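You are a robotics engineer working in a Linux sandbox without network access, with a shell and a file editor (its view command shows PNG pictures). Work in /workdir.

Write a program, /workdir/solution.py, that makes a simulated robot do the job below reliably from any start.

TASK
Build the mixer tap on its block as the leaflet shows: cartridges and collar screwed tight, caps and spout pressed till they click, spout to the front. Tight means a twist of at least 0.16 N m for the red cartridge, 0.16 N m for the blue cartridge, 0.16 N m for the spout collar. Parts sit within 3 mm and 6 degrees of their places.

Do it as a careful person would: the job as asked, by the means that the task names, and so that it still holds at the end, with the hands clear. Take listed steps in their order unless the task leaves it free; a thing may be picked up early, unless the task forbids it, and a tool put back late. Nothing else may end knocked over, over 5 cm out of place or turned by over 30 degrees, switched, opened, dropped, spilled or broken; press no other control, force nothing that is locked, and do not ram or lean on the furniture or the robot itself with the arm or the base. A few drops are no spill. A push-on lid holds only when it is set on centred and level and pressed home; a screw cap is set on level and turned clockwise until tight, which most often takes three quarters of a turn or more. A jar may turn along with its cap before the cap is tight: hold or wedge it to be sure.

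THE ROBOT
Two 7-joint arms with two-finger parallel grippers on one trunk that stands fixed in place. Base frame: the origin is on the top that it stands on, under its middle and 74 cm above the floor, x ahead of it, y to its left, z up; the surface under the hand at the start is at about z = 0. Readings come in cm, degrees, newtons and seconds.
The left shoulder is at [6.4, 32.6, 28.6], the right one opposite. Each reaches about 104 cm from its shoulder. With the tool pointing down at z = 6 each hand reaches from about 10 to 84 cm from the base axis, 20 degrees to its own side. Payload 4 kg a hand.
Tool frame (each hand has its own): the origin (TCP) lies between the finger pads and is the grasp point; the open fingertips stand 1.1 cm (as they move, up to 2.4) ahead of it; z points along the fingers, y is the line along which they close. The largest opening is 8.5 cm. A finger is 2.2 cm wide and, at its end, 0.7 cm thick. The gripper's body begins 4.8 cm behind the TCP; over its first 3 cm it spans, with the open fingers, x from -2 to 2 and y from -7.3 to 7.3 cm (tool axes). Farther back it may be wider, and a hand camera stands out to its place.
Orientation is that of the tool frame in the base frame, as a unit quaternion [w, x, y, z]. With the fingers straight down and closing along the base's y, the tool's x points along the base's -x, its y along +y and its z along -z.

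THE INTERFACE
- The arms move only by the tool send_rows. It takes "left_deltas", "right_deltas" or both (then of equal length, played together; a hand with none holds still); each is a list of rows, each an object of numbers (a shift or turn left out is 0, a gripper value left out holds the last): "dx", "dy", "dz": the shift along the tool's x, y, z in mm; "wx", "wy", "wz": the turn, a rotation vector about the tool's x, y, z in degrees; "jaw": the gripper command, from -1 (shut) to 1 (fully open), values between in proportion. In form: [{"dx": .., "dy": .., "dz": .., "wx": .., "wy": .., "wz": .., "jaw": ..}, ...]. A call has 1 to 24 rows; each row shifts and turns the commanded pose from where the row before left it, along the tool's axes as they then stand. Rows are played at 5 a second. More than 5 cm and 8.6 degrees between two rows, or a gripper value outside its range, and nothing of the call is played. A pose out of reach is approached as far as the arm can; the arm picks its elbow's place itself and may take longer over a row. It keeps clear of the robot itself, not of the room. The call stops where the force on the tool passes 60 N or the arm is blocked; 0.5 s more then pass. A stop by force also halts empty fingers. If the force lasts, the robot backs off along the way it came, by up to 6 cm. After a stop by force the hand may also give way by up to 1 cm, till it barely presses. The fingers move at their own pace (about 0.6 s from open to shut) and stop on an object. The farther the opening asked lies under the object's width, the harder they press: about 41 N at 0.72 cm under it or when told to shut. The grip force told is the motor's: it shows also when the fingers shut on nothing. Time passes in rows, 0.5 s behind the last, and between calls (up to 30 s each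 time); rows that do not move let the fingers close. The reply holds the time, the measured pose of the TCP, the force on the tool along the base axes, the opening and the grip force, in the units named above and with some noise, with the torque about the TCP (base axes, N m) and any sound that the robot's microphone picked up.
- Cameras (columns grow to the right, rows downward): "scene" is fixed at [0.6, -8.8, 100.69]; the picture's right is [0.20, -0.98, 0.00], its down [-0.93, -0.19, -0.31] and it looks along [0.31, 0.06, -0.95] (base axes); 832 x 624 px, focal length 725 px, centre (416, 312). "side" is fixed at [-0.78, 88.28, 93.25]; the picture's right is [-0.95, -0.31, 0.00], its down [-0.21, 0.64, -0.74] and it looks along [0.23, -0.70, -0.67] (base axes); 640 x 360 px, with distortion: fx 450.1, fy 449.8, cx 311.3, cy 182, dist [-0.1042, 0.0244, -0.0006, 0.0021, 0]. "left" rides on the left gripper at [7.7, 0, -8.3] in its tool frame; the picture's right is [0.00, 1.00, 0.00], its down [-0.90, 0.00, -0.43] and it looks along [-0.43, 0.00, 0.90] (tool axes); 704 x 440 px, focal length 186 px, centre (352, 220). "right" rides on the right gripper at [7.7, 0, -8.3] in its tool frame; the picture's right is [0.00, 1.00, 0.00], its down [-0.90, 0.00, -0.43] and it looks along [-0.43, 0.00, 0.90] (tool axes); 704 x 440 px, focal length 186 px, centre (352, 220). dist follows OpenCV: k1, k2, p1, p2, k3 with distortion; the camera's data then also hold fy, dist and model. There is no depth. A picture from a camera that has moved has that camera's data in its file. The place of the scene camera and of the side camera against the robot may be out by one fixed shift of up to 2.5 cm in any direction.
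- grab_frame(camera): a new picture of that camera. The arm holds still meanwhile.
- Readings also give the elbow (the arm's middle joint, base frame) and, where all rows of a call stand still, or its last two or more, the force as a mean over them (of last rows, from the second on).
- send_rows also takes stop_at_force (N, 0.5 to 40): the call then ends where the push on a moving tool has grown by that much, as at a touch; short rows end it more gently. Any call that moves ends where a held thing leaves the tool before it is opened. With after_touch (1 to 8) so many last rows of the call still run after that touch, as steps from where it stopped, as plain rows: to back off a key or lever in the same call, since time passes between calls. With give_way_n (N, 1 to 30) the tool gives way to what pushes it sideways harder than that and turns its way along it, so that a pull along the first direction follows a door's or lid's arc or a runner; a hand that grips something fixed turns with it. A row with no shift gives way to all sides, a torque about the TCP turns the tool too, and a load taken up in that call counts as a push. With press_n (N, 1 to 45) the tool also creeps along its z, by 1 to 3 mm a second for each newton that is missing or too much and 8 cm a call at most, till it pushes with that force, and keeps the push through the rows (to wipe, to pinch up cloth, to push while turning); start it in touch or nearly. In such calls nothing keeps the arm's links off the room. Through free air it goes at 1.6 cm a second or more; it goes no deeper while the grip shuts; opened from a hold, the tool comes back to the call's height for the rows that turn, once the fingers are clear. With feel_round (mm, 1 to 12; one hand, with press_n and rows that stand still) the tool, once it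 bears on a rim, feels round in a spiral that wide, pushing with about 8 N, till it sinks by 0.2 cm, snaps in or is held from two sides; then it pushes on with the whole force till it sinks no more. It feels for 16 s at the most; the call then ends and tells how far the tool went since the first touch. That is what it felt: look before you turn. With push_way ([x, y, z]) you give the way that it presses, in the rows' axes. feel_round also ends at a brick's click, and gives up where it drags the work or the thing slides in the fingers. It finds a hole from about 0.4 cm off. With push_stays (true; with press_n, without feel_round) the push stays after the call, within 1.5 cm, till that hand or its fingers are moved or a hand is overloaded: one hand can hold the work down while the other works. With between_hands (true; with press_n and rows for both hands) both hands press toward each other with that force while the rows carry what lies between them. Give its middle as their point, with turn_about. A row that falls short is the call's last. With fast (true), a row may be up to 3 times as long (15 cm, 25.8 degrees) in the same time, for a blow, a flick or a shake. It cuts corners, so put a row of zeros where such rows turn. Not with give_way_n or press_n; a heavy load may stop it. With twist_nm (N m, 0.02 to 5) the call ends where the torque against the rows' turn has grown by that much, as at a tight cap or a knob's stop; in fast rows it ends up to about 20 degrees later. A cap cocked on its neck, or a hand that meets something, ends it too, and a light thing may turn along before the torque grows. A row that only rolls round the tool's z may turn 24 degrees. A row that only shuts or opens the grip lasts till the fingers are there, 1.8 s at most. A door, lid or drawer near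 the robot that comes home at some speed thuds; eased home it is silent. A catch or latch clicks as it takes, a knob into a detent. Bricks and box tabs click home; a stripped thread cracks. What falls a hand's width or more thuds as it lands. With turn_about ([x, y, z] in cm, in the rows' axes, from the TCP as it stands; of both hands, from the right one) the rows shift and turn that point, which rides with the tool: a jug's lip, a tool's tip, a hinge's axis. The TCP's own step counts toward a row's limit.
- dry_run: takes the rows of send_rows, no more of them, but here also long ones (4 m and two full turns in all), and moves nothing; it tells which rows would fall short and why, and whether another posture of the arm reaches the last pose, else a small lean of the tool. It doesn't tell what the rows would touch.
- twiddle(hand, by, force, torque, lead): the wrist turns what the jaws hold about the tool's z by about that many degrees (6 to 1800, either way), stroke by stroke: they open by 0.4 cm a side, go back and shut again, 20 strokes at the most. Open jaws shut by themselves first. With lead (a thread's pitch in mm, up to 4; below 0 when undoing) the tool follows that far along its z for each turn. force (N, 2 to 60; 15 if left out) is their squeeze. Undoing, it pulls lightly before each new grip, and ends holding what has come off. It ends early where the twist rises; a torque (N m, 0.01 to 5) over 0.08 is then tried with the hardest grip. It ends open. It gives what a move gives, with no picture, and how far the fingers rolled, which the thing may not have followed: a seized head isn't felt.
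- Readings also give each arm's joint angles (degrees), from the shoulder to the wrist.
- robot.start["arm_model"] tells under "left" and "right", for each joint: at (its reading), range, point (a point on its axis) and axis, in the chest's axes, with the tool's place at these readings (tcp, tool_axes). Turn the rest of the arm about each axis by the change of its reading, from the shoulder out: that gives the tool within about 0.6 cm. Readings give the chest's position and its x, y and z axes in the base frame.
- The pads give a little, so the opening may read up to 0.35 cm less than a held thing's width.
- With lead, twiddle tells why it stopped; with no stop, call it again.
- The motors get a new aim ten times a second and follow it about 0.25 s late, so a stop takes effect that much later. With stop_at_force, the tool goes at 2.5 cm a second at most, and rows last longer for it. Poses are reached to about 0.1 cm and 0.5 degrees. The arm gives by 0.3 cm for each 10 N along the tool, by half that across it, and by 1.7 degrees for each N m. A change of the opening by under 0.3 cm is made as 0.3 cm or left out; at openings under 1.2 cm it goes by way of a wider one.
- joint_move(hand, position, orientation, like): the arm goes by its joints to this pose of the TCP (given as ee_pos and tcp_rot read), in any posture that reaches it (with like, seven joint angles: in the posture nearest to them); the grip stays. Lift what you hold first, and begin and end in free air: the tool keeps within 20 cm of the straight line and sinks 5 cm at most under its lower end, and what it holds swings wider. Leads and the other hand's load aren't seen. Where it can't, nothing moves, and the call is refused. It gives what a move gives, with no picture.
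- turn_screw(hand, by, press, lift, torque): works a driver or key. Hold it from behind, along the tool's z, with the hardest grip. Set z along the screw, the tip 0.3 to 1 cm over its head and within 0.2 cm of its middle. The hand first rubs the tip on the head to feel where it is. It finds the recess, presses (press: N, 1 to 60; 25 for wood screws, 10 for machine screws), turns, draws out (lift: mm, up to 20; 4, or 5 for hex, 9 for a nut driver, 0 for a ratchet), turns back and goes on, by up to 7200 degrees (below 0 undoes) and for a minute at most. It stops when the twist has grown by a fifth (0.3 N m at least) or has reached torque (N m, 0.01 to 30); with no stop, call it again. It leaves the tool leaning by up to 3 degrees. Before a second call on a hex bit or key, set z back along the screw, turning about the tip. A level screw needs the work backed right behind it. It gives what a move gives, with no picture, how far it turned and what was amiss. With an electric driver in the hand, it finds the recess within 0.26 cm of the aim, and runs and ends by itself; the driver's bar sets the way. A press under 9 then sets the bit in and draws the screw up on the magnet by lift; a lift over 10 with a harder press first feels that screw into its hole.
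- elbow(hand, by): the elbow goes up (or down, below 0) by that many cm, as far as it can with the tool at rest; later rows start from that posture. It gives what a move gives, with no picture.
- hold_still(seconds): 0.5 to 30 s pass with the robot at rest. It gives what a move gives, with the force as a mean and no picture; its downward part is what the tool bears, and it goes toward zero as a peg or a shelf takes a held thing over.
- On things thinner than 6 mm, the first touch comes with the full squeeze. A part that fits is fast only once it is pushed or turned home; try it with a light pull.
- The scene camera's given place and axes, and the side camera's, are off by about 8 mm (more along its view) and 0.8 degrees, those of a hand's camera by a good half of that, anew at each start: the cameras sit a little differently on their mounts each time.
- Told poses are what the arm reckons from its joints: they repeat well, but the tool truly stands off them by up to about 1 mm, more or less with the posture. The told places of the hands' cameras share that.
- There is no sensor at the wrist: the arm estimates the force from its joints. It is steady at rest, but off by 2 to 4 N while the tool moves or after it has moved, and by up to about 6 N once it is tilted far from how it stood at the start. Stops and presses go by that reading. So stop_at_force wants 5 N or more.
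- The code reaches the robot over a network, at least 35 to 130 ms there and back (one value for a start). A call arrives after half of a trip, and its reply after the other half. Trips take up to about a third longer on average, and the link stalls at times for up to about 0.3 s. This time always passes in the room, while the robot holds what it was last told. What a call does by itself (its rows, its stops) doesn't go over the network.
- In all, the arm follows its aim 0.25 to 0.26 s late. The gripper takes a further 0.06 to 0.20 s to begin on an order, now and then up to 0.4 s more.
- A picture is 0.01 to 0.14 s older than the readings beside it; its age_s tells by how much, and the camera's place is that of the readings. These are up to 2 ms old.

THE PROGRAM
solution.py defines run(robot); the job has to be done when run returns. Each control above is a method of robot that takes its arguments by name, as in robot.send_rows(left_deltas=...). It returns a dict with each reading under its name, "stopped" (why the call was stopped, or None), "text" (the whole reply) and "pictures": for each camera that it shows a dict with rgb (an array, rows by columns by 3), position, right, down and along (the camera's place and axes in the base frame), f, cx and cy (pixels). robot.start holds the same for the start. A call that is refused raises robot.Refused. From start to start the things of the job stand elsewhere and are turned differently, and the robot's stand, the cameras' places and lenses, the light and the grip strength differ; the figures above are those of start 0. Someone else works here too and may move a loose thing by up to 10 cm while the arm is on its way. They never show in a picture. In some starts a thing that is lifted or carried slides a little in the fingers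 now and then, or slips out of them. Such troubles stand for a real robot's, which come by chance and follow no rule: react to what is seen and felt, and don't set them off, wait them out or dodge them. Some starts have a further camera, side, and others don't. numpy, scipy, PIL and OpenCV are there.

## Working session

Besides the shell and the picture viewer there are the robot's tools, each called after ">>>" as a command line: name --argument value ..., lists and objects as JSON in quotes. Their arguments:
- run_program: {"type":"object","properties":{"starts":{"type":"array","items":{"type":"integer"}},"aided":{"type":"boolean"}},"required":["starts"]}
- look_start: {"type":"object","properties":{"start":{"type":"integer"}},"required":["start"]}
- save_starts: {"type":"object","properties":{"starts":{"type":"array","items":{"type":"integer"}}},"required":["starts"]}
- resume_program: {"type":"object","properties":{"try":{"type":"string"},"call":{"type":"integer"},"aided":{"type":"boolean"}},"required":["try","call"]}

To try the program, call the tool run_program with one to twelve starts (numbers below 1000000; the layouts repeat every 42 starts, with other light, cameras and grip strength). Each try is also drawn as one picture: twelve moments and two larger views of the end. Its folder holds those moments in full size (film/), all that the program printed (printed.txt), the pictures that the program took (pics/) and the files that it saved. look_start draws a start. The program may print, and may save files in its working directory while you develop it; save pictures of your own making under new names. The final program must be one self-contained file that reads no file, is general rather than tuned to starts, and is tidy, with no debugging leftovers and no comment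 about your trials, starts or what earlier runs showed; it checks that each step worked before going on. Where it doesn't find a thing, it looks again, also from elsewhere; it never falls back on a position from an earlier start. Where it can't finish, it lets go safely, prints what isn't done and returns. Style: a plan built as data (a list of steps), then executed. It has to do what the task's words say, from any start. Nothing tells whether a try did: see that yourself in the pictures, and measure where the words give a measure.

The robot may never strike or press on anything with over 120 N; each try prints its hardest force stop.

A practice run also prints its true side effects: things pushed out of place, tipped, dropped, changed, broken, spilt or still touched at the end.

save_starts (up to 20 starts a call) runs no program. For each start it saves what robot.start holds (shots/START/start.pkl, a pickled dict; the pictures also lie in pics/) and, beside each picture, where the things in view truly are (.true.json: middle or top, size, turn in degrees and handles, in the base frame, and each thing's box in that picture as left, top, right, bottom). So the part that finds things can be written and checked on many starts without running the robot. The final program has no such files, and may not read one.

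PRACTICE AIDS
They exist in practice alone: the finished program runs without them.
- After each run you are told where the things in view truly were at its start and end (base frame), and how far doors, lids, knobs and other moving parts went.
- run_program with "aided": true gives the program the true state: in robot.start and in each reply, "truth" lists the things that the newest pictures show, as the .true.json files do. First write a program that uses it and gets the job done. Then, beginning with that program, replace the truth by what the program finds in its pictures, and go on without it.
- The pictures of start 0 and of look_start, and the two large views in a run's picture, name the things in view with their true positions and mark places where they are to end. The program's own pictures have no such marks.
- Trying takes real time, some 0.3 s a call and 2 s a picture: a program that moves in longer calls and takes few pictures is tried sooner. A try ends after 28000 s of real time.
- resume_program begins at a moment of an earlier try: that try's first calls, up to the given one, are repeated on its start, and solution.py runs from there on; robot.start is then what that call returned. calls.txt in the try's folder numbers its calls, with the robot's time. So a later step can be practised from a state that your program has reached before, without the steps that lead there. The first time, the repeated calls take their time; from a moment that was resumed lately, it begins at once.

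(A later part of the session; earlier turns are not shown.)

View /tmp/a.png

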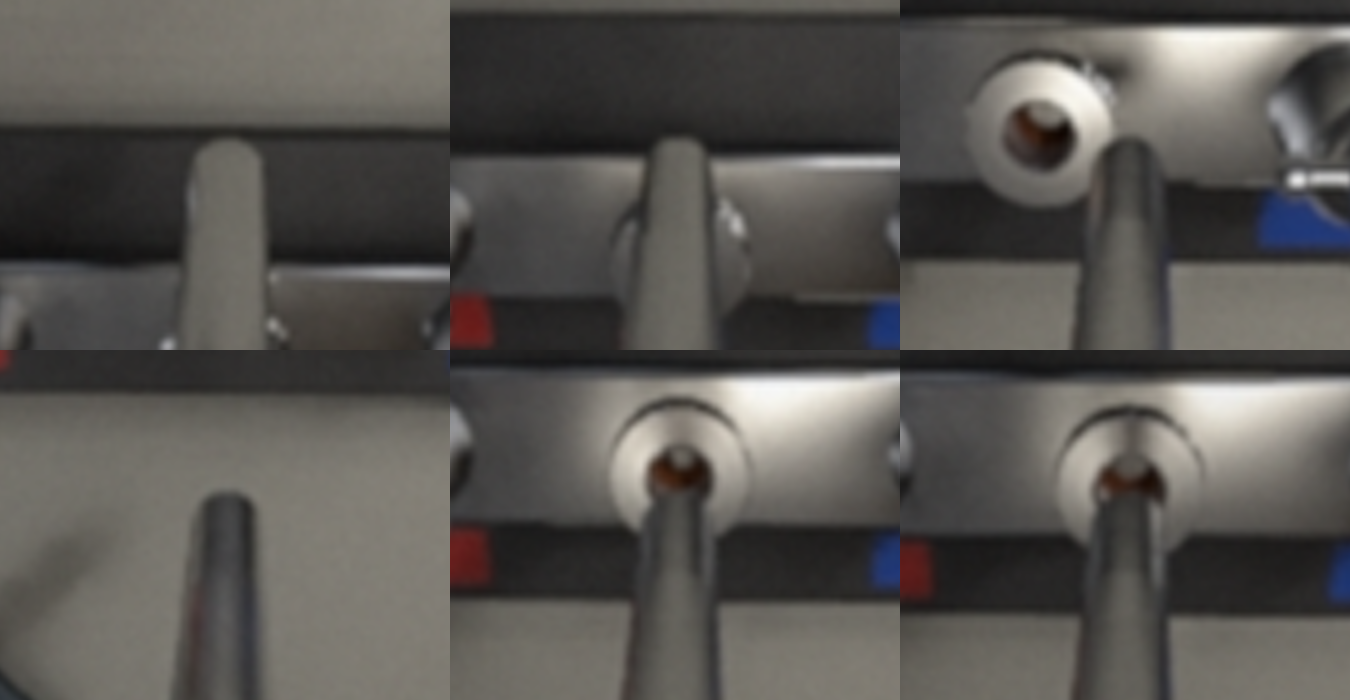

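```bash
cd /workdir && cat src/f_room.py src/g_bench.py
```

```text
# ----------------------------------------------------------------------------------------------
# Keeping clear
# ----------------------------------------------------------------------------------------------

EFFORT = np.array([1, 1, 1, 1, 0, 0, 0.4])      # how much a turn of each joint counts
WRIST = np.array([(0, 0, -10, 4.4), (-4, 0, -11, 2.2), (5.5, 0, -11, 2.4), (8.5, 0, -10, 2.6), *((0, 0, z, 4.6) for z in (-14, -18, -22, -26, -31))])


def hand_balls(opening):
    """Balls (x, y, z, radius) that make up the hand and the wrist, in the tool's frame. All but the fingers'
    balls are a little larger than life."""
    half, tip = opening / 2, tip_reach(opening)
    balls = list(WRIST)
    for side in (-1, 1):
        balls += [(x, side * (half + 0.37), tip - 0.37 - 0.7 * k, 0.37) for x in (-0.73, 0, 0.73) for k in range(4)]
        for x in (-1, 1):
            balls += [(1.05 * x, side * (half + y), tip - 0.05, 0.05) for y in (0.05, 0.7)]
            balls += [(0.6 * x, side * (half + 0.9), tip - z, 0.6) for z in (1.8, 3.0)]
            balls += [(x, side * (half + 1.2), tip - 4.7, 1.1), (0.5 * x, side * (half + 2.3), tip - 5.6, 1.3)]
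        balls += [(0, side * (half / 2 + 3.3), -7, 2.3), (5.6, side * 2.6, -14.5, 2.6)]
    return np.array(balls, float)


def load_balls(pieces):
    return np.array([(*piece.frame(z * UP), piece.radius) for piece in pieces
                     for z in np.linspace(piece.low, piece.high, 2 + int((piece.high - piece.low) / 2))])


def carried(balls, pose):
    return np.column_stack([pose(balls[:, :3]), balls[:, 3]])


def arm_balls(arm, angles, hand):
    elbow, wrist, tool = arm.skeleton(angles)
    limbs = np.vstack([np.linspace(arm.shoulder, elbow, 8)[3:], np.linspace(elbow, wrist, 7)[1:]])
    return np.vstack([carried(hand, tool), np.column_stack([limbs, np.full(len(limbs), 5.5)]), [*elbow, 7.5]])


def arm_pieces(arm, angles):
    elbow, wrist, tool = arm.skeleton(angles)
    return [rod(arm.shoulder, elbow, 6.5), rod(elbow, wrist, 6.5), rod(wrist - 5 * tool.axis, tool(2 * UP), 7.3), rod(tool([5, 0, -11]), tool([11, 0, -11]), 5)]


def gaps(balls, solids):
    """The gap to each solid, for each set of balls in balls[..., ball, 4]."""
    return np.array([(solid.distance(balls[..., :3]) - balls[..., 3]).min(-1) for solid in solids])


def sweep(arm, start, end, hand):
    """The arm's balls at every few degrees of a move by the joints."""
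    return np.array([arm_balls(arm, angles, hand) for angles in np.linspace(start, end, 2 + int(np.abs(end - start).max() / 6))])


def hanging(angles):
    """The same posture, but with the wrist bent so that the tool points down."""
    down = -(turn(Y, angles[1]) @ turn(UP, angles[2]) @ turn(Y, angles[3]))[2]
    return np.array([*angles[:4], bearing(down), angle_between(down, UP), angles[6]])


def any_posture(arm, dice):
    """A random posture with the tool hanging at a middling height."""
    while True:
        angles = hanging(dice.uniform(arm.LIMITS * [-1, -1, -1, 0.25, -1, -1, -1], arm.LIMITS))
        if (np.abs(angles) < 0.97 * arm.LIMITS).all() and arm.skeleton(angles)[2].p[2] > 20:
            return angles


def hops_toward(arm, start, target, hand, solids):
    """Postures on the way from one to another, a short move apart, for as long as the arm has room or gains some."""
    for end in map(hanging, np.linspace(start, target, 2 + int(np.abs((target - start) * EFFORT).max() / 20))[1:]):
        elbow, _, tool = arm.skeleton(end)
        if (np.abs(end) > arm.LIMITS).any() or abs(end[4] - start[4]) > 40 or tool.p[2] < 16 or gaps(carried(hand, tool), [rod(arm.shoulder, elbow, 8)]) < 0:
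            return
        room = gaps(sweep(arm, start, end, hand), solids)
        if (room.min(1) < np.minimum(room[:, 0] - 0.3, 2.5)).any() or (room[:, -1] < np.minimum(room[:, 0] + 1, 2.5)).any():
            return
        yield end
        start = end


def hops_to(arm, goals, hand, solids, dice):
    """Postures that lead from the arm's own to one of the goals. Two random trees grow from the ends till they meet."""
    def grow(tree, target):
        path = min(tree, key=lambda path: norm((path[-1] - target) * EFFORT))
        for end in hops_toward(arm, path[-1], target, hand, solids):
            path = path + [end]
            tree.append(path)
        return path

    trees = [[arm.angles]], [[goal] for goal in goals]
    for k in range(8000):
        target = any_posture(arm, dice) if k else goals[0]
        one = grow(trees[k % 2], target)
        other = grow(trees[1 - k % 2], one[-1])
        if norm(one[-1] - other[-1]) < 1e-6:
            path = (one + other[-2::-1])[::-1 if k % 2 else 1]
            break
    else:
        raise NoWay("the arm can't get to its rest")
    for _ in range(150):
        i, j = np.sort(dice.choice(len(path), 2, replace=False))
        cut = list(hops_toward(arm, path[i], path[j], hand, solids))
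        if cut and norm(cut[-1] - path[j]) < 1e-6:
            path[i + 1:j + 1] = cut
    return path[1:]


def fixtures(station, arms):
    """The table, the wall and its ledge, the arms' columns and the robot's mast."""
    room = [Slab((200, 200), -10.0, 0.0), Slab((20, 200), 0.0, 200.0, offset(57)), Slab((20, 200), 66.0, 120.0, offset(34))]
    columns = [Tube(radius, low, high, frame=offset(*arm.shoulder[:2])) for arm in arms for radius, low, high in ((5, 0, 20), (7.5, 20, 34))]
    mast = [Tube(6.0, 0.0, 12.0), Slab((10.5, 3.5), 9.0, 14.0, offset(-1)), rod((0, 0, 12), (-20, 0, 97), 3.0)]
    return placed(room, station) + columns + mast


# ----------------------------------------------------------------------------------------------
# The bench: what is known of it, and safe ways to move and look over it
# ----------------------------------------------------------------------------------------------

CAMERA = np.array([7.7, 0.0, -8.3])
CEILING = 27.0


class Bench:
    def __init__(self, robot):
        self.link = Link(robot)
        self.arms = [Arm(self.link, side) for side in ("left", "right")]
        self.working, self.parts, self.extras, self.blots = [], [], [], []
        self.grips_tried, self.dead_ends = [], []
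        self.mats = self.block = self.leaflet = None
        self.dice = np.random.default_rng(0)

    @property
    def loose(self):
        return [part for part in self.parts if not part.held and not part.fitted]

    @property
    def surfaces(self):
        return [replace(MAT, frame=mat) for mat in self.mats] + placed(BODY[:2], self.block)

    @property
    def top(self):
        """The space over the station's stretch of the table."""
        return Slab((32, norm(self.mats[0].p - self.mats[1].p) / 2 + 27), -1.0, 20.0, middle_of(self.mats))

    def floor(self, place):
        return max([0.0] + [slab.high for slab in self.surfaces if slab.distance(at_height(place, slab.high - 0.01)) < 0])

    def solids(self, arm=None, but=None):
        """Everything that is in an arm's way. Another arm that works counts as being at its rest."""
        solids = fixtures(middle_of(self.mats), self.arms) + self.surfaces[:2] + placed(BODY, self.block) + [self.leaflet] + self.extras
        solids += [piece for part in self.parts if part is not but and not part.held for piece in part.pieces]
        for other in self.arms:
            if arm and other is not arm:
                solids += arm_pieces(other, other.posture(self.resting_pose(other)) if other in self.working else other.angles)
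        return solids

    def crowd(self):
        """The space in which a loose part may stand without having been seen there."""
        return [Slab(np.add(MAT.half, 11), 0.0, 6.5, mat) for mat in self.mats]

    def leeway(self):
        return [Slab((8.0, 2.8), 0.0, SPOUT.height, part.pose @ offset(5.2)) for part in self.parts if part.kind is SPOUT and not part.held]

    def hand(self, arm):
        balls = hand_balls(arm.opening)
        return np.vstack([balls, load_balls(placed(arm.load.kind.pieces, arm.hold))]) if arm.load else balls

    def by_distance(self, place):
        return sorted(self.working, key=lambda arm: norm((arm.shoulder - place)[:2]))

    # Moving

    def go(self, arm, goal):
        """Takes the tool to a pose while the other arm rests."""
        for other in self.working:
            if other is not arm:
                self.rest(other)
        self.travel(arm, goal)

    def crossing(self, arm, start, angles, goal):
        """The lowest poses above a start and a goal between which a move by the joints is clear, or None.
        Only its ends may lie in the leeway beside the spout. It may stay as near to a tall thing as the start is."""
        hand, solids, ways = self.hand(arm), self.solids(arm) + self.crowd(), []
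        tall = np.array([solid.corners()[:, 2].max() > 25 for solid in solids])
        slack = tall * np.maximum(1 - gaps(arm_balls(arm, angles, hand), solids), 0)
        for height in np.arange(min(start.p[2], goal.p[2], CEILING), CEILING + 6, 1.5):
            up, over = (Pose(at_height(pose.p, max(height, pose.p[2])), pose.R) for pose in (start, goal))
            first, last = angles if up.p[2] <= start.p[2] + 0.2 else arm.posture(up), arm.posture(over)
            if first is not None and last is not None:
                balls = sweep(arm, first, last, hand)
                steps = np.arange(len(balls))
                allowed = np.maximum(2.5 - 0.7 * np.minimum(steps, steps[::-1]), 0) * (height > 19)
                beside = [(room + allowed).min() for room in gaps(balls, self.leeway())]
                ways.append((min([*gaps(balls, solids).min(1) + slack, *beside]), up, over))
                if ways[-1][0] > 1.8:
                    break
        gap, up, over = max(ways, key=lambda way: way[0], default=(0, None, None))
        return (up, over, goal) if gap > 0.7 else None

    def route(self, arm, goal):
        """One crossing to the goal, or else two, with the arm drawn in between them."""
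        direct = self.crossing(arm, arm.aim, arm.angles, goal)
        if direct:
            return [direct]
        here, there = (bearing(pose.p - arm.shoulder) for pose in (arm.aim, goal))
        vias = [self.resting_pose(arm, away) for away in (there, here, (here + there) / 2)]
        vias += [Pose(at_height(arm.shoulder + 45 * heading(away), 24), pose.R) for away, pose in ((here, arm.aim), (there, goal))]
        for via in (via for via in vias if arm.posture(via) is not None):
            legs = [self.crossing(arm, arm.aim, arm.angles, via), self.crossing(arm, via, arm.posture(via), goal)]
            if all(legs):
                return legs
        self.dead_ends.append(goal)
        raise NoWay("there is no clear way")

    def travel(self, arm, goal):
        """Takes the tool to a pose in free air: straight up as far as needed, across by the joints, straight down."""
        if arm.posture(goal) is None:
            raise NoWay("the place is out of reach")
        for up, over, end in self.route(arm, goal):
            if up.p[2] > arm.aim.p[2] + 0.2:
                unhindered(arm.glide(up))
            unhindered(arm.swing_to(over))
            if over.p[2] > end.p[2]:
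                unhindered(arm.glide(end, 2.0))

    def resting_pose(self, arm, away=None):
        away = np.sign(arm.shoulder[1]) * 55 if away is None else away
        return Pose(at_height(arm.shoulder + 32 * heading(away), 24), tool_axes(away + 180))

    def rest(self, arm):
        goal = self.resting_pose(arm)
        if norm(arm.pose.p - goal.p) > 3:
            self.travel(arm, goal)

    def out_of_the_way(self, arm):
        """Postures in which the whole arm is beside the station, well above the table and off the wall."""
        station, hand, solids = middle_of(self.mats), self.hand(arm), self.solids(arm)
        for angles in (any_posture(arm, self.dice) for _ in range(500)):
            balls = arm_balls(arm, angles, hand)
            ahead, aside, height = station.inverse()(balls[:, :3]).T
            if np.abs(aside).min() > 60 and ahead.max() < 18 and height.min() > 20 and gaps(balls, solids).min() > 2.5:
                yield angles

    def make_ready(self, arm):
        """Brings an arm that has room to work to its rest; one that stands too near the wall only gets out of the way."""
        works = middle_of(self.mats).inverse()(arm.shoulder)[0] < -10
        goals = [arm.posture(self.resting_pose(arm))] if works else list(self.out_of_the_way(arm))
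        arm.jaws(NARROW)
        for angles in hops_to(arm, goals, self.hand(arm), self.solids(arm), self.dice):
            unhindered(arm.swing_to(arm.skeleton(angles)[2], angles))
        self.working += [arm] * bool(works)

    # Looking

    def vantages(self, arm, eye, target, pitches, roll):
        """Clear poses of the tool from which the camera, at this place or little above it, shows the target."""
        hand, solids = self.hand(arm), self.solids(arm) + self.crowd() + self.leeway()
        options = []
        for rise, (rank, pitch), yaw in itertools.product((0, 2, 4, 7, 10, 14), enumerate(pitches), range(0, 360, 20)):
            axes = tool_axes(yaw, pitch)
            pose = Pose(eye + rise * UP - axes @ CAMERA, axes)
            x, y, z = pose.inverse()(target) - CAMERA
            angles = arm.posture(pose) if pose.p[2] < CEILING and -0.4 < x / z < 0.25 and abs(y) < z else None
            if angles is not None:
                options.append((rise + rank + abs(angles[6] - roll) / 30, pose, angles))
        for _, pose, angles in sorted(options, key=lambda option: option[0]):
            column = np.vstack([carried(hand, pose.shifted(rise * UP)) for rise in np.arange(0, max(20 - pose.p[2], 1), 4)])
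            if gaps(np.vstack([column, arm_balls(arm, angles, hand)]), solids).min() > 1.9:
                yield pose

    def look_from(self, arms, eye, target=None, pitches=(0, -15, 15, -30), roll=None):
        """The views, one or none, that the first able arm takes from about this place."""
        target = at_height(eye, 0) if target is None else target
        for arm in arms:
            for pose in itertools.islice(self.vantages(arm, eye, target, pitches, arm.angles[6] if roll is None else roll), 3):
                with suppress(NoWay):
                    self.go(arm, pose)
                    return [arm.look()]
        return []

    def find_station(self):
        views = [View(self.link.call("grab_frame", camera="scene")["pictures"]["scene"])] + [arm.look() for arm in self.arms]
        _, self.mats = find_mats(views)
        _, self.block = find_block(views, self.mats)
        self.leaflet = leaflet(middle_of(self.mats) @ offset(16), 27)
        self.extras = [Slab((21, 16), 0.0, high, mat) for mat, high in zip(self.mats, (7.5, 19.0))] + [Slab((15, 5), 0.0, 7.5, self.block)]

    def gauge(self, arm):
        """Views the sockets from all sides, to learn how this hand's camera sits and where this arm finds the block."""
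        views = self.look_from([arm], at_height(self.block.p, 27), pitches=(15, 0, -15), roll=-130)
        self.block = seek_block(views, self.block, 4, 10)
        self.block = max((self.block, self.block @ level((0, 0), 180)), key=lambda block: label_score(block, views))
        for along, height, roll in ((-7, 19, -140), (0, 23, -90), (4, 21, -35), (7, 19, 35), (0, 20, 90), (-4, 22, 140)):
            eye = self.block([along + self.dice.uniform(-2, 2), 0, height])
            outward = unit(at_height(eye - arm.shoulder, 0))
            views += self.look_from([arm], eye + 4.5 * turn(UP, -roll) @ outward, pitches=(0, -12), roll=roll)
        arm.mount, self.block = calibrate(views, self.block)
        arm.block = self.block

    def follow_block(self, arm):
        """Finds the block again after it has been moved, and with it the parts that are fitted to it."""
        views = [view for along in (-6, 6) for view in self.look_from([arm], self.block([along, 0, 29]))]
        block = seek_block(views, self.block, 11, 40)
        if agreement(MARKS, block, views) < 0.25:
            raise Lost("the block is not to be seen")
        for part in self.parts:
            if part.fitted:
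                part.pose = block @ self.block.inverse() @ part.pose
        self.block = block
        for each in self.working:
            each.block = block
```

```bash
cd /workdir && sed -n '/MEAS/,/pic B/p' runs/042_start32/log.txt | cut -c1-130 | head -18; cat dev/sub.py dev/mk.sh dev/n.sh
```

```text
MEAS [((0.6), (0.74)), ((0.6), (0.5)), ((0.2), (0.53)), ((0.0), (0.58)), ((5.6), (0.48)), ((4.4), (0.48)), ((2.8), (0.53)), ((1.8)
852 r send_ {'stop_at_force': 14} t 1591.3 [26.94, -14.04, 21.04] F [1.0, 1.7, -0.6] Tz -0.18 o 1.8 38 
853 r send_ {'stop_at_force': 7} t 1593.2 [26.91, -14.09, 20.42] F [0.4, 0.4, 2.0] Tz -0.06 o 1.8 38 stopped in row 6 (right hand)
854 r send_ {'stop_at_force': 7} t 1594.4 [26.9, -14.08, 20.43] F [0.3, 0.1, 2.1] Tz -0.07 o 1.8 38 stopped in row 2 (right hand):
855 r send_  t 1595.1 [26.89, -14.09, 21.16] F [1.0, 0.2, -0.8] Tz -0.17 o 1.8 38 
856 r send_ {'stop_at_force': 14} t 1595.9 [26.87, -14.06, 21.09] F [1.3, 0.3, -0.7] Tz -0.17 o 1.8 38 
857 r send_ {'stop_at_force': 7} t 1597.7 [26.88, -14.04, 20.43] F [0.5, 0.4, 0.1] Tz -0.09 o 1.8 38 stopped in row 5 (right hand)
858 r send_ {'stop_at_force': 7} t 1599.0 [26.93, -14.05, 20.42] F [0.4, 0.3, 0.2] Tz -0.04 o 1.8 38 stopped in row 2 (right hand)
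859 r send_  t 1599.7 [26.89, -14.08, 21.17] F [1.1, 1.9, -1.2] Tz -0.14 o 1.8 38 
860 r send_ {'stop_at_force': 14} t 1600.5 [26.89, -14.07, 21.1] F [1.2, 1.7, -1.1] Tz -0.15 o 1.8 38 
861 r send_ {'stop_at_force': 7} t 1602.4 [26.87, -14.1, 20.41] F [0.0, 1.7, 0.8] Tz -0.11 o 1.8 38 stopped in row 5 (right hand):
862 r send_ {'stop_at_force': 7} t 1603.8 [26.87, -14.1, 20.41] F [1.0, 1.0, -0.3] Tz -0.09 o 1.8 37 stopped in row 2 (right hand)
863 r send_  t 1604.5 [26.88, -14.09, 21.19] F [0.1, 0.5, -0.1] Tz -0.17 o 1.8 38 
864 r send_  t 1605.5 [26.93, -14.1, 23.73] F [1.3, 0.1, -1.4] Tz -0.19 o 1.8 38 
865 r send_  t 1607.0 [21.35, -9.01, 23.51] F [2.2, 0.3, -1.3] Tz -0.02 o 1.8 38 
866 pic B 928_right.png
MEAS [((0.8), (0.76)), ((1.0), (0.52)), ((0.4), (0.56)), ((0.2), (0.53)), ((6.2), (0.49)), ((4.4), (0.52)), ((2.8), (0.33)), ((1.8
881 r send_  t 1617.1 [27.24, -14.4, 23.64] F [0.3, 0.5, -1.6] Tz -0.23 o 1.8 38 
def sub(f,a,b):
    f='/workdir/src/'+f+'.py' if '/' not in f else f
    s=open(f).read(); assert s.count(a)==1,(f,s.count(a),a[:80]); open(f,'w').write(s.replace(a,b))
def redef(f,name,text):
    """replaces a top-level def/class (or a method, if text is indented)"""
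    import re
    f='/workdir/src/'+f+'.py'; s=open(f).read(); ind=re.match(r' *',text).group() if text else ''
    m=re.search(rf'^{ind}(def|class) {name}\b.*?\n(?=\n*(?:{"|".join(" "*k+chr(92)+"S" for k in range(0,len(ind)+1,4))}|\Z))',s,re.S|re.M); assert m,name
    s=s[:m.start()]+(text.rstrip('\n')+'\n' if text else '')+(s[m.end():] if text else s[m.end():].lstrip('\n')); open(f,'w').write(s)
cd /workdir; cat src/*.py dev/logger.py "$@" > solution.py; python3 -c "import ast;ast.parse(open('solution.py').read())"
# only the steps with something notable
cd /workdir; W=${W:-600} sh dev/d.sh "$@" | grep -v "^[a-z]* [a-z]* [0-9]*:; take [lr] \(p[0-9]* \)\?c[0-9.]*; \(bore 0.[3-9][0-9]*; \|low [0-9.]*; \)OK z[0-9.]*; $" | sed 's/SET DOWN [a-z]* [a-z]*/SD/g;s/REARRANGE [a-z]* [a-z]*/RE/g;s/socket True/sock/g;s/FITTED spout None socket \[[^]]*\]//' | grep -v "^[a-z]* [a-z]* [0-9]*:; \(RE; take [lr] [tp0-9 ]*c[0-9.]*; SD; \)*take [lr] \(p[0-9]* \)\?c[0-9.]*; \(sock [^;]*; \)\?\(bore 0.[3-9][0-9]*; \|low [0-9.]*; \)OK z[0-9.]*; $"
```

```bash
cd /workdir && cat src/h_grip.py; cat dev/off.sh; wc -l dev/off*.py
```

```text
# ----------------------------------------------------------------------------------------------
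# Choosing a grip
# ----------------------------------------------------------------------------------------------

@dataclass
class Grip:
    arm: Arm
    tool: Pose            # where the tool stands when the fingers shut
    hold: Pose            # the part's pose in the tool's frame
    opening: float        # with which they come
    way: np.ndarray       # from there to where the hand waits above the part
    cost: float


def ways_to_hold(kind, pitches, for_fitting):
    """Poses of the tool in a part's own frame, each with a cost. For fitting, the fingers leave the part's foot free."""
    low, high = kind.band
    tip = tip_reach(kind.width)
    line = np.linspace(low, high, 21)[:, None] * UP
    asides = (0, -0.35, 0.35, -0.65, 0.65) if kind.round else (0,)
    for pitch, aside, deeper in itertools.product(pitches, asides, (0, -0.2, 0.15, 0.35, 0.7, -0.45, -1.1)):
        axes = tool_axes(0, pitch)
        depth = (high - low) / 2 * abs(np.cos(np.radians(pitch))) + deeper
        tool = Pose((low + high) / 2 * UP - axes @ [aside, 0, tip - depth], axes)
        x, _, z = tool.inverse()(line).T
        touched = np.mean((np.abs(x) < 1.0) & (z < tip)) * (high - low)
        too_low = low - tool([[-1.1, 0, tip], [1.1, 0, tip]])[:, 2].min()
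        if touched > 0.36 and not (for_fitting and too_low > 0.12):
            yield 2 * (1 - touched / (high - low)) + abs(aside) + abs(pitch) / 30 + 0.3 * abs(deeper), tool


def is_ground(solid):
    return isinstance(solid, Slab) and solid.high <= MAT.high and solid.frame.axis[2] > 0.99


def hand_gaps(tools, balls, solids, shift=(0, 0, 0)):
    """The least gap between the hand and the solids, for each pose of the tool."""
    points = balls[:, :3] @ np.array([tool.R.T for tool in tools]) + (np.array([tool.p for tool in tools]) + shift)[:, None]
    return np.min([(solid.distance(points) - balls[:, 3]).min(-1) for solid in solids], axis=0)


def alike(a, b, within):
    return norm((a.p - b.p)[:2]) < within and np.trace(a.R.T @ b.R) > 2.6


def can_leave(bench, arm, tool, solids):
    """Whether the arm has room there, and can rise high enough to carry a part off."""
    for z in np.arange(tool.p[2], max(21, tool.p[2] + 1), 2):
        angles, needed = arm.posture(Pose(at_height(tool.p, z), tool.R)), min(0.3 + 0.1 * (z - tool.p[2]), 0.9)
        if angles is None or z <= max(15, tool.p[2]) and gaps(arm_balls(arm, angles, WRIST), solids).min() < needed:
            return False
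    return not any(alike(tool, goal, 5) for goal in bench.dead_ends)


def grip_options(part, pitches, for_fitting):
    """Poses of the tool on a part, the cheapest first. Those that hold it alike share a number."""
    kind, axis, frames = part.kind, part.pose.axis, [part.pose]
    if kind is SPOUT and not for_fitting:
        kind = FALLEN_SPOUT
    if kind.round and part.tilt > 3:
        frames = [Pose(part.pose.p, turn(UP, bearing(axis)) @ turn(Y, part.tilt))]
    if kind.reversible and part.tilt > 60:
        frames.append(frames[0] @ Pose(kind.height * UP, turn(X, 180)))
    options = []
    for number, (cost, tool) in enumerate(ways_to_hold(kind, pitches, for_fitting)):
        for frame, spin in itertools.product(frames, kind.spins):
            hold = (level((0, 0), spin) @ tool).inverse()
            pose = frame @ hold.inverse()
            if abs(pose.R[2, 1]) < 0.55 and pose.axis[2] < -0.25:
                blind = kind is SPOUT and spin != 0
                options.append((cost + blind + 1 + pose.axis[2] + 3 * abs(pose.R[2, 1]), pose, hold, (number, 0 if kind.round else spin)))
    return sorted(options, key=lambda option: option[0])


def choose_grip(bench, arm, part, pitches, for_fitting, suits):
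    """The best grip that is clear of everything else and gives a hold that suits, or None."""
    kind, options, verdicts = part.kind, grip_options(part, pitches, for_fitting), {}
    solids = bench.solids(arm, but=part)
    ground = [replace(solid, half=np.add(solid.half, 0.08)) for solid in solids if is_ground(solid)]
    others = near([solid for solid in solids if not is_ground(solid)], part.middle, 30)
    best = (np.inf, None)
    for start in range(0, len(options), 360):
        costs, tools, holds, numbers = zip(*options[start:start + 360])
        if costs[0] > best[0]:
            break
        postures = [arm.posture(tool) if verdicts.get(number, True) else None for tool, number in zip(tools, numbers)]
        able = np.array([angles is not None for angles in postures]) & (hand_gaps(tools, hand_balls(kind.width), ground) > 0.12)
        for margin, slanted in itertools.product((1.3, 0.7), (False, True)):
            ways = kind.headroom * np.array([-tool.axis if slanted else UP for tool in tools])
            balls = hand_balls(kind.width + margin)
            keep, room = np.flatnonzero(able & (hand_gaps(tools, balls, ground) > 0.12)), np.full(len(tools), np.inf)
            for shifts in (0 * ways, 0.3 * ways, 0.6 * ways, ways, ways + 4 * UP, ways + 9 * UP):
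                if len(keep):
                    room[keep] = np.minimum(room[keep], hand_gaps([tools[k] for k in keep], balls, others, shifts[keep]))
                    keep = keep[room[keep] > 0.15]
            for k in keep:
                roll = postures[k][6]
                cost = costs[k] + 1.3 - margin + 0.05 * slanted + 1.5 * max(0, 1 - room[k]) + abs(roll) / 400 + abs(roll - arm.angles[6]) / 1000
                cost += 0.6 * sum(alike(tool, tools[k], 2) for tool in bench.grips_tried)
                if cost < best[0] and numbers[k] not in verdicts:
                    verdicts[numbers[k]] = bool(suits(holds[k]))
                if (cost < best[0] and verdicts[numbers[k]] and gaps(arm_balls(arm, postures[k], WRIST), solids).min() > 0.3
                        and can_leave(bench, arm, tools[k].shifted(ways[k]), solids)):
                    best = cost, Grip(arm, tools[k], holds[k], kind.width + margin, ways[k], cost)
    return best[1]
cd /workdir; (python3 dev/offline.py $1 > /tmp/a.txt 2>&1 & python3 dev/offline.py $2 > /tmp/b.txt 2>&1; wait; cat /tmp/a.txt /tmp/b.txt | grep -v "~^\|^^\|\^\^" | cut -c1-500 | tail -45)
96 dev/offline.py
```

```bash
cd /workdir && cat dev/offline.py | cut -c1-260
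```

```text
exec(open('/workdir/dev/base.py').read())
class Fake:
    class Refused(Exception): pass
    def __init__(s,i): s.start=pickle.load(open(f'/workdir/shots/{i}/start.pkl','rb')); s.r=dict(s.start,stopped=None,text='torque asked'); s.n=0
    def grab_frame(s,camera): return {'pictures':s.start['pictures'],'text':''}
    def joint_move(s,hand,position,orientation,like):
        s.r=dict(s.r); s.r[hand+'_ee_pos']=position; s.r[hand+'_tcp_rot']=orientation; s.r[hand+'_joint angles']=like; s.n+=1; return s.r
    def twiddle(s,**k): return s.r
    def send_rows(s,**k):
        h='left' if 'left_deltas' in k else 'right'; arm=B.arms[h=='right']; P=arm.pose; s.r=dict(s.r); s.n+=1
        for r in k[h+'_deltas']:
            P=P@vec_pose([r.get(a,0)/(10 if a[0]=='d' else 1) for a in ('dx','dy','dz','wx','wy','wz')])
            if 'jaw' in r:
                o=(r['jaw']+1)*4.25; w=W[0]; g=w is not None and o<w; s.r[h+'_opening']=w if g else o; s.r[h+'_grasp_force']=25*g
                if not g and arm.load: W[0]=None
        q=arm.posture(P)
        if q is None and norm(P.p-arm.pose.p)>.01: NOTES.append(f'row unreachable {h} {P.p.round(0)}')
        s.r[h+'_ee_pos']=P.p; s.r[h+'_tcp_rot']=np.roll(Rotation.from_matrix(P.R).as_quat(),1)
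        if q is not None and any('jaw' not in r for r in k[h+'_deltas']): s.r[h+'_joint angles']=q*arm.signs
        return s.r
W=[None]; NOTES=[]
def truth_for(i):
    T=[]
    for f in sorted(glob.glob(f'/workdir/shots/{i}/pics/*.true.json')):
        d=json.load(open(f)); d=d if isinstance(d,list) else d.get('things',d.get('truth'))
        T+=[t for t in d if not any(u['name']==t['name'] and u['centre']==t['centre'] for u in T)]
    return T
def sighted(*a): W[0]=a[0].width; return np.zeros(3),1
check_hold=check_socket=lies_in_bore=lambda *a:True
_pt=press_top
def press_top(*a): _pt(*a); return True
def _press(s,*a,**k): s.link.clicks+=1
Arm.press=_press
def locate(b,kind):
    c=[p for p in b.loose if p.kind is kind]
    if not c: raise KeyError
    p=c[0]
    if kind is SPOUT: W[0]=kind.width
    n=len(ring_of_views(b,at_height(p.middle,2),6.5,16.5,near_sides(b,p.middle))) if kind is not SPOUT else len(ring_of_views(b,p.pose(9*UP),9,26,near_sides(b,p.pose.p)))
    if n<3: NOTES.append(f'{kind.name}: {n} views')
    return p
_re=rearrange
_sd=set_down
def set_down(b,a,t):
    p=a.load; o=p.middle; h=a.hold; _sd(b,a,t)
    if os.environ.get('V'): print('  moved',p.kind.name,a.side,o,'->',p.middle,'pitch',round(np.degrees(np.arctan2(h.axis[0],-h.axis[2]))))
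_tr=Bench.travel
def _travel(s,a,g):
    try: _tr(s,a,g)
    except NoWay:
        if os.environ.get('V') and a.posture(g) is not None:
            S=s.solids(a)+s.crowd(); h=s.hand(a); o=[]
            for z in (12,19,26):
                q=[a.posture(Pose(at_height(P.p,max(z,P.p[2])),P.R)) for P in (a.aim,g)]
                if q[0] is None or q[1] is None: o.append([x is None for x in q]); continue
                G=gaps(sweep(a,*q,h),S); k,j=np.unravel_index(G.argmin(),G.shape); o.append((round(float(G.min()),1),int(k),S[k].frame.p.round(0).tolist(),f'{j}/{G.shape[1]}'))
            print('  noway',a.side,a.aim.p.round(0),g.p.round(0),o)
        raise
Bench.travel=_travel
def rearrange(b,p,t): RE.append(p.kind.name.split()[-1][:3]+'*'*int(p.tilt>3)); return _re(b,p,t)
_h=hops_to
def hops_to(arm,goals,*a): return goals[:1]
def setup(i,quick=True):
    global B,RE; RE=[]; NOTES.clear(); t0=time.time(); T=truth_for(i); f=Fake(i); B=b=Bench(f); W[0]=None
    b.find_station()
    try:
        for a in sorted(b.arms,key=lambda arm: middle_of(b.mats).inverse()(arm.shoulder)[0]): b.make_ready(a)
    except Trouble as e: print(i,'READY',e); return
    for a in b.arms: a.look=lambda:None
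    t=[t for t in T if t['name']=='mixer body'][0]; b.block=level(t['centre'],t['yaw'])
    for a in b.working: a.block=b.block
    n=[len(v) for v in view_mats(b,0)]
    if n!=[6,6]: NOTES.append(f'survey {n}')
    b.leaflet=leaflet(middle_of(b.mats)@offset(18),22)
    sp=b.mats[1]@Pose(np.array(HOLDER_PLACE),turn(UP,180)); b.parts=[Part(SPOUT,sp)]; b.extras=placed([HOLDER],sp)+[placed([c],m)[0] for c,m in zip(CUPS,b.mats)]; rng=np.random.default_rng(i)
    for t in T:
        if t['name'] in KINDS:
            k=KINDS[t['name']]; tl=t['tilt'] if 3<t['tilt']<170 else 0; R=turn(heading(rng.uniform(0,360)),tl)@turn(UP,t['yaw']); c=np.array(t['centre'])
            for m in b.surfaces[:2]:
                L=m.frame.inverse()(c); d=np.abs(L[:2])-m.half; j=d.argmax()
                if c[2]-underside(k,R)<.3 and d[j]<k.radius: c=c+m.frame.R[:,j]*np.sign(L[j])*(k.radius-d[j])
            c=at_height(c,max(c[2],b.floor(c)+underside(k,R))); b.parts.append(Part(k,Pose(c-R[:,2]*k.height/2,R),2))
    return b,f
def trial(i):
    t0=time.time(); b,f=setup(i)
    for s in PLAN:
        try: s.fit(b,fetch(b,s),s)
        except KeyError: pass
        except Trouble as e:
            NOTES.append(f'FAIL {s.part}/{s.socket}: {str(e)[-22:]} {[p.middle.round(0) for p in b.parts if p.kind is s.kind and not p.fitted]}'); W[0]=None
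            for a in b.arms:
                if a.load: b.parts.remove(a.load); a.load=None
                a.nudge(5*UP) if a in b.working else 0
    print(i,len(b.working),f'{time.time()-t0:.0f}s',f.n,' '.join(RE),*dict.fromkeys(NOTES),sep=' | ',flush=True)
if __name__=='__main__':
    for i in sys.argv[1:]: trial(int(i))
```

```bash
cd /workdir && grep -l "heard: pop" runs/*/log.txt; grep -h -A40 "^STEP [a-z]* index cap" runs/03*/log.txt runs/04*/log.txt | grep "press_n': [234]" | sed "s/'push_way[^}]*}//" | awk '{for(i=1;i<=NF;i++) if($i=="o") print $5,$(i+1),$(i+2),$(i+4)}' | sort | uniq -c | sort -k1nr | head -20; grep -n "SHIFT\|def leave\|stem_in\|press_arch" src/*.py; cat dev/only.py; sed -n 1,60p dev/stress.py | cut -c1-240
```

```text
runs/042_start32/log.txt
      3 28, 1.2 2 snap
      1 28, 1.2 1 snap
      1 28, 1.23 1 snap
      1 28, 1.23 2 snap
      1 28, 1.24 2 snap
      1 28, 1.26 3 snap
      1 28, 1.27 2 snap
      1 28, 1.28 2 snap
src/i_handle.py:55:def stem_in(arm, z):
src/i_handle.py:130:        stem_in(arm, MAT.high + 1.5)
src/j_fit.py:107:def leave(arm, step, spin):
src/j_fit.py:186:def press_arch(arm, spout, enough):
src/j_fit.py:204:        stem_in(arm, step.enter - 0.45)
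DROP.clear(); DROP['spout']=1

# ---- development only: drops parts on purpose ----
DROP={'spout':1,'spout collar':1,'red index cap':1,'blue index cap':1,'cross handle':1,'blue cartridge':1,'spout bush':1}
_sw=Arm.swing_to; _rng=[None]
def _swing(arm,goal,angles=None):
    _rng[0]=_rng[0] or np.random.default_rng(int(abs(LINK[0].robot.start['right_ee_pos'][0])*100))
    if arm.load and DROP.get(arm.load.kind.name) and angles is None:
        DROP[arm.load.kind.name]-=1; q=arm.angles+_rng[0].uniform(0.1,0.7)*(arm.posture(goal)-arm.angles)
        _sw(arm,arm.skeleton(q)[2],q); arm.jaws(arm.opening+1.5); arm.jaws(arm.load.kind.width-0.8); log('TROUBLE in x : DROPPED',arm.pose.p)
        raise Trouble('dropped')
    return _sw(arm,goal,angles)
Arm.swing_to=_swing
_persist=persist
def persist(what,action,*a):
    try: return _persist(what,action,*a)
    except Trouble as e:
        if not isinstance(what,Step): raise
        print('GIVEN UP',what,e)
```

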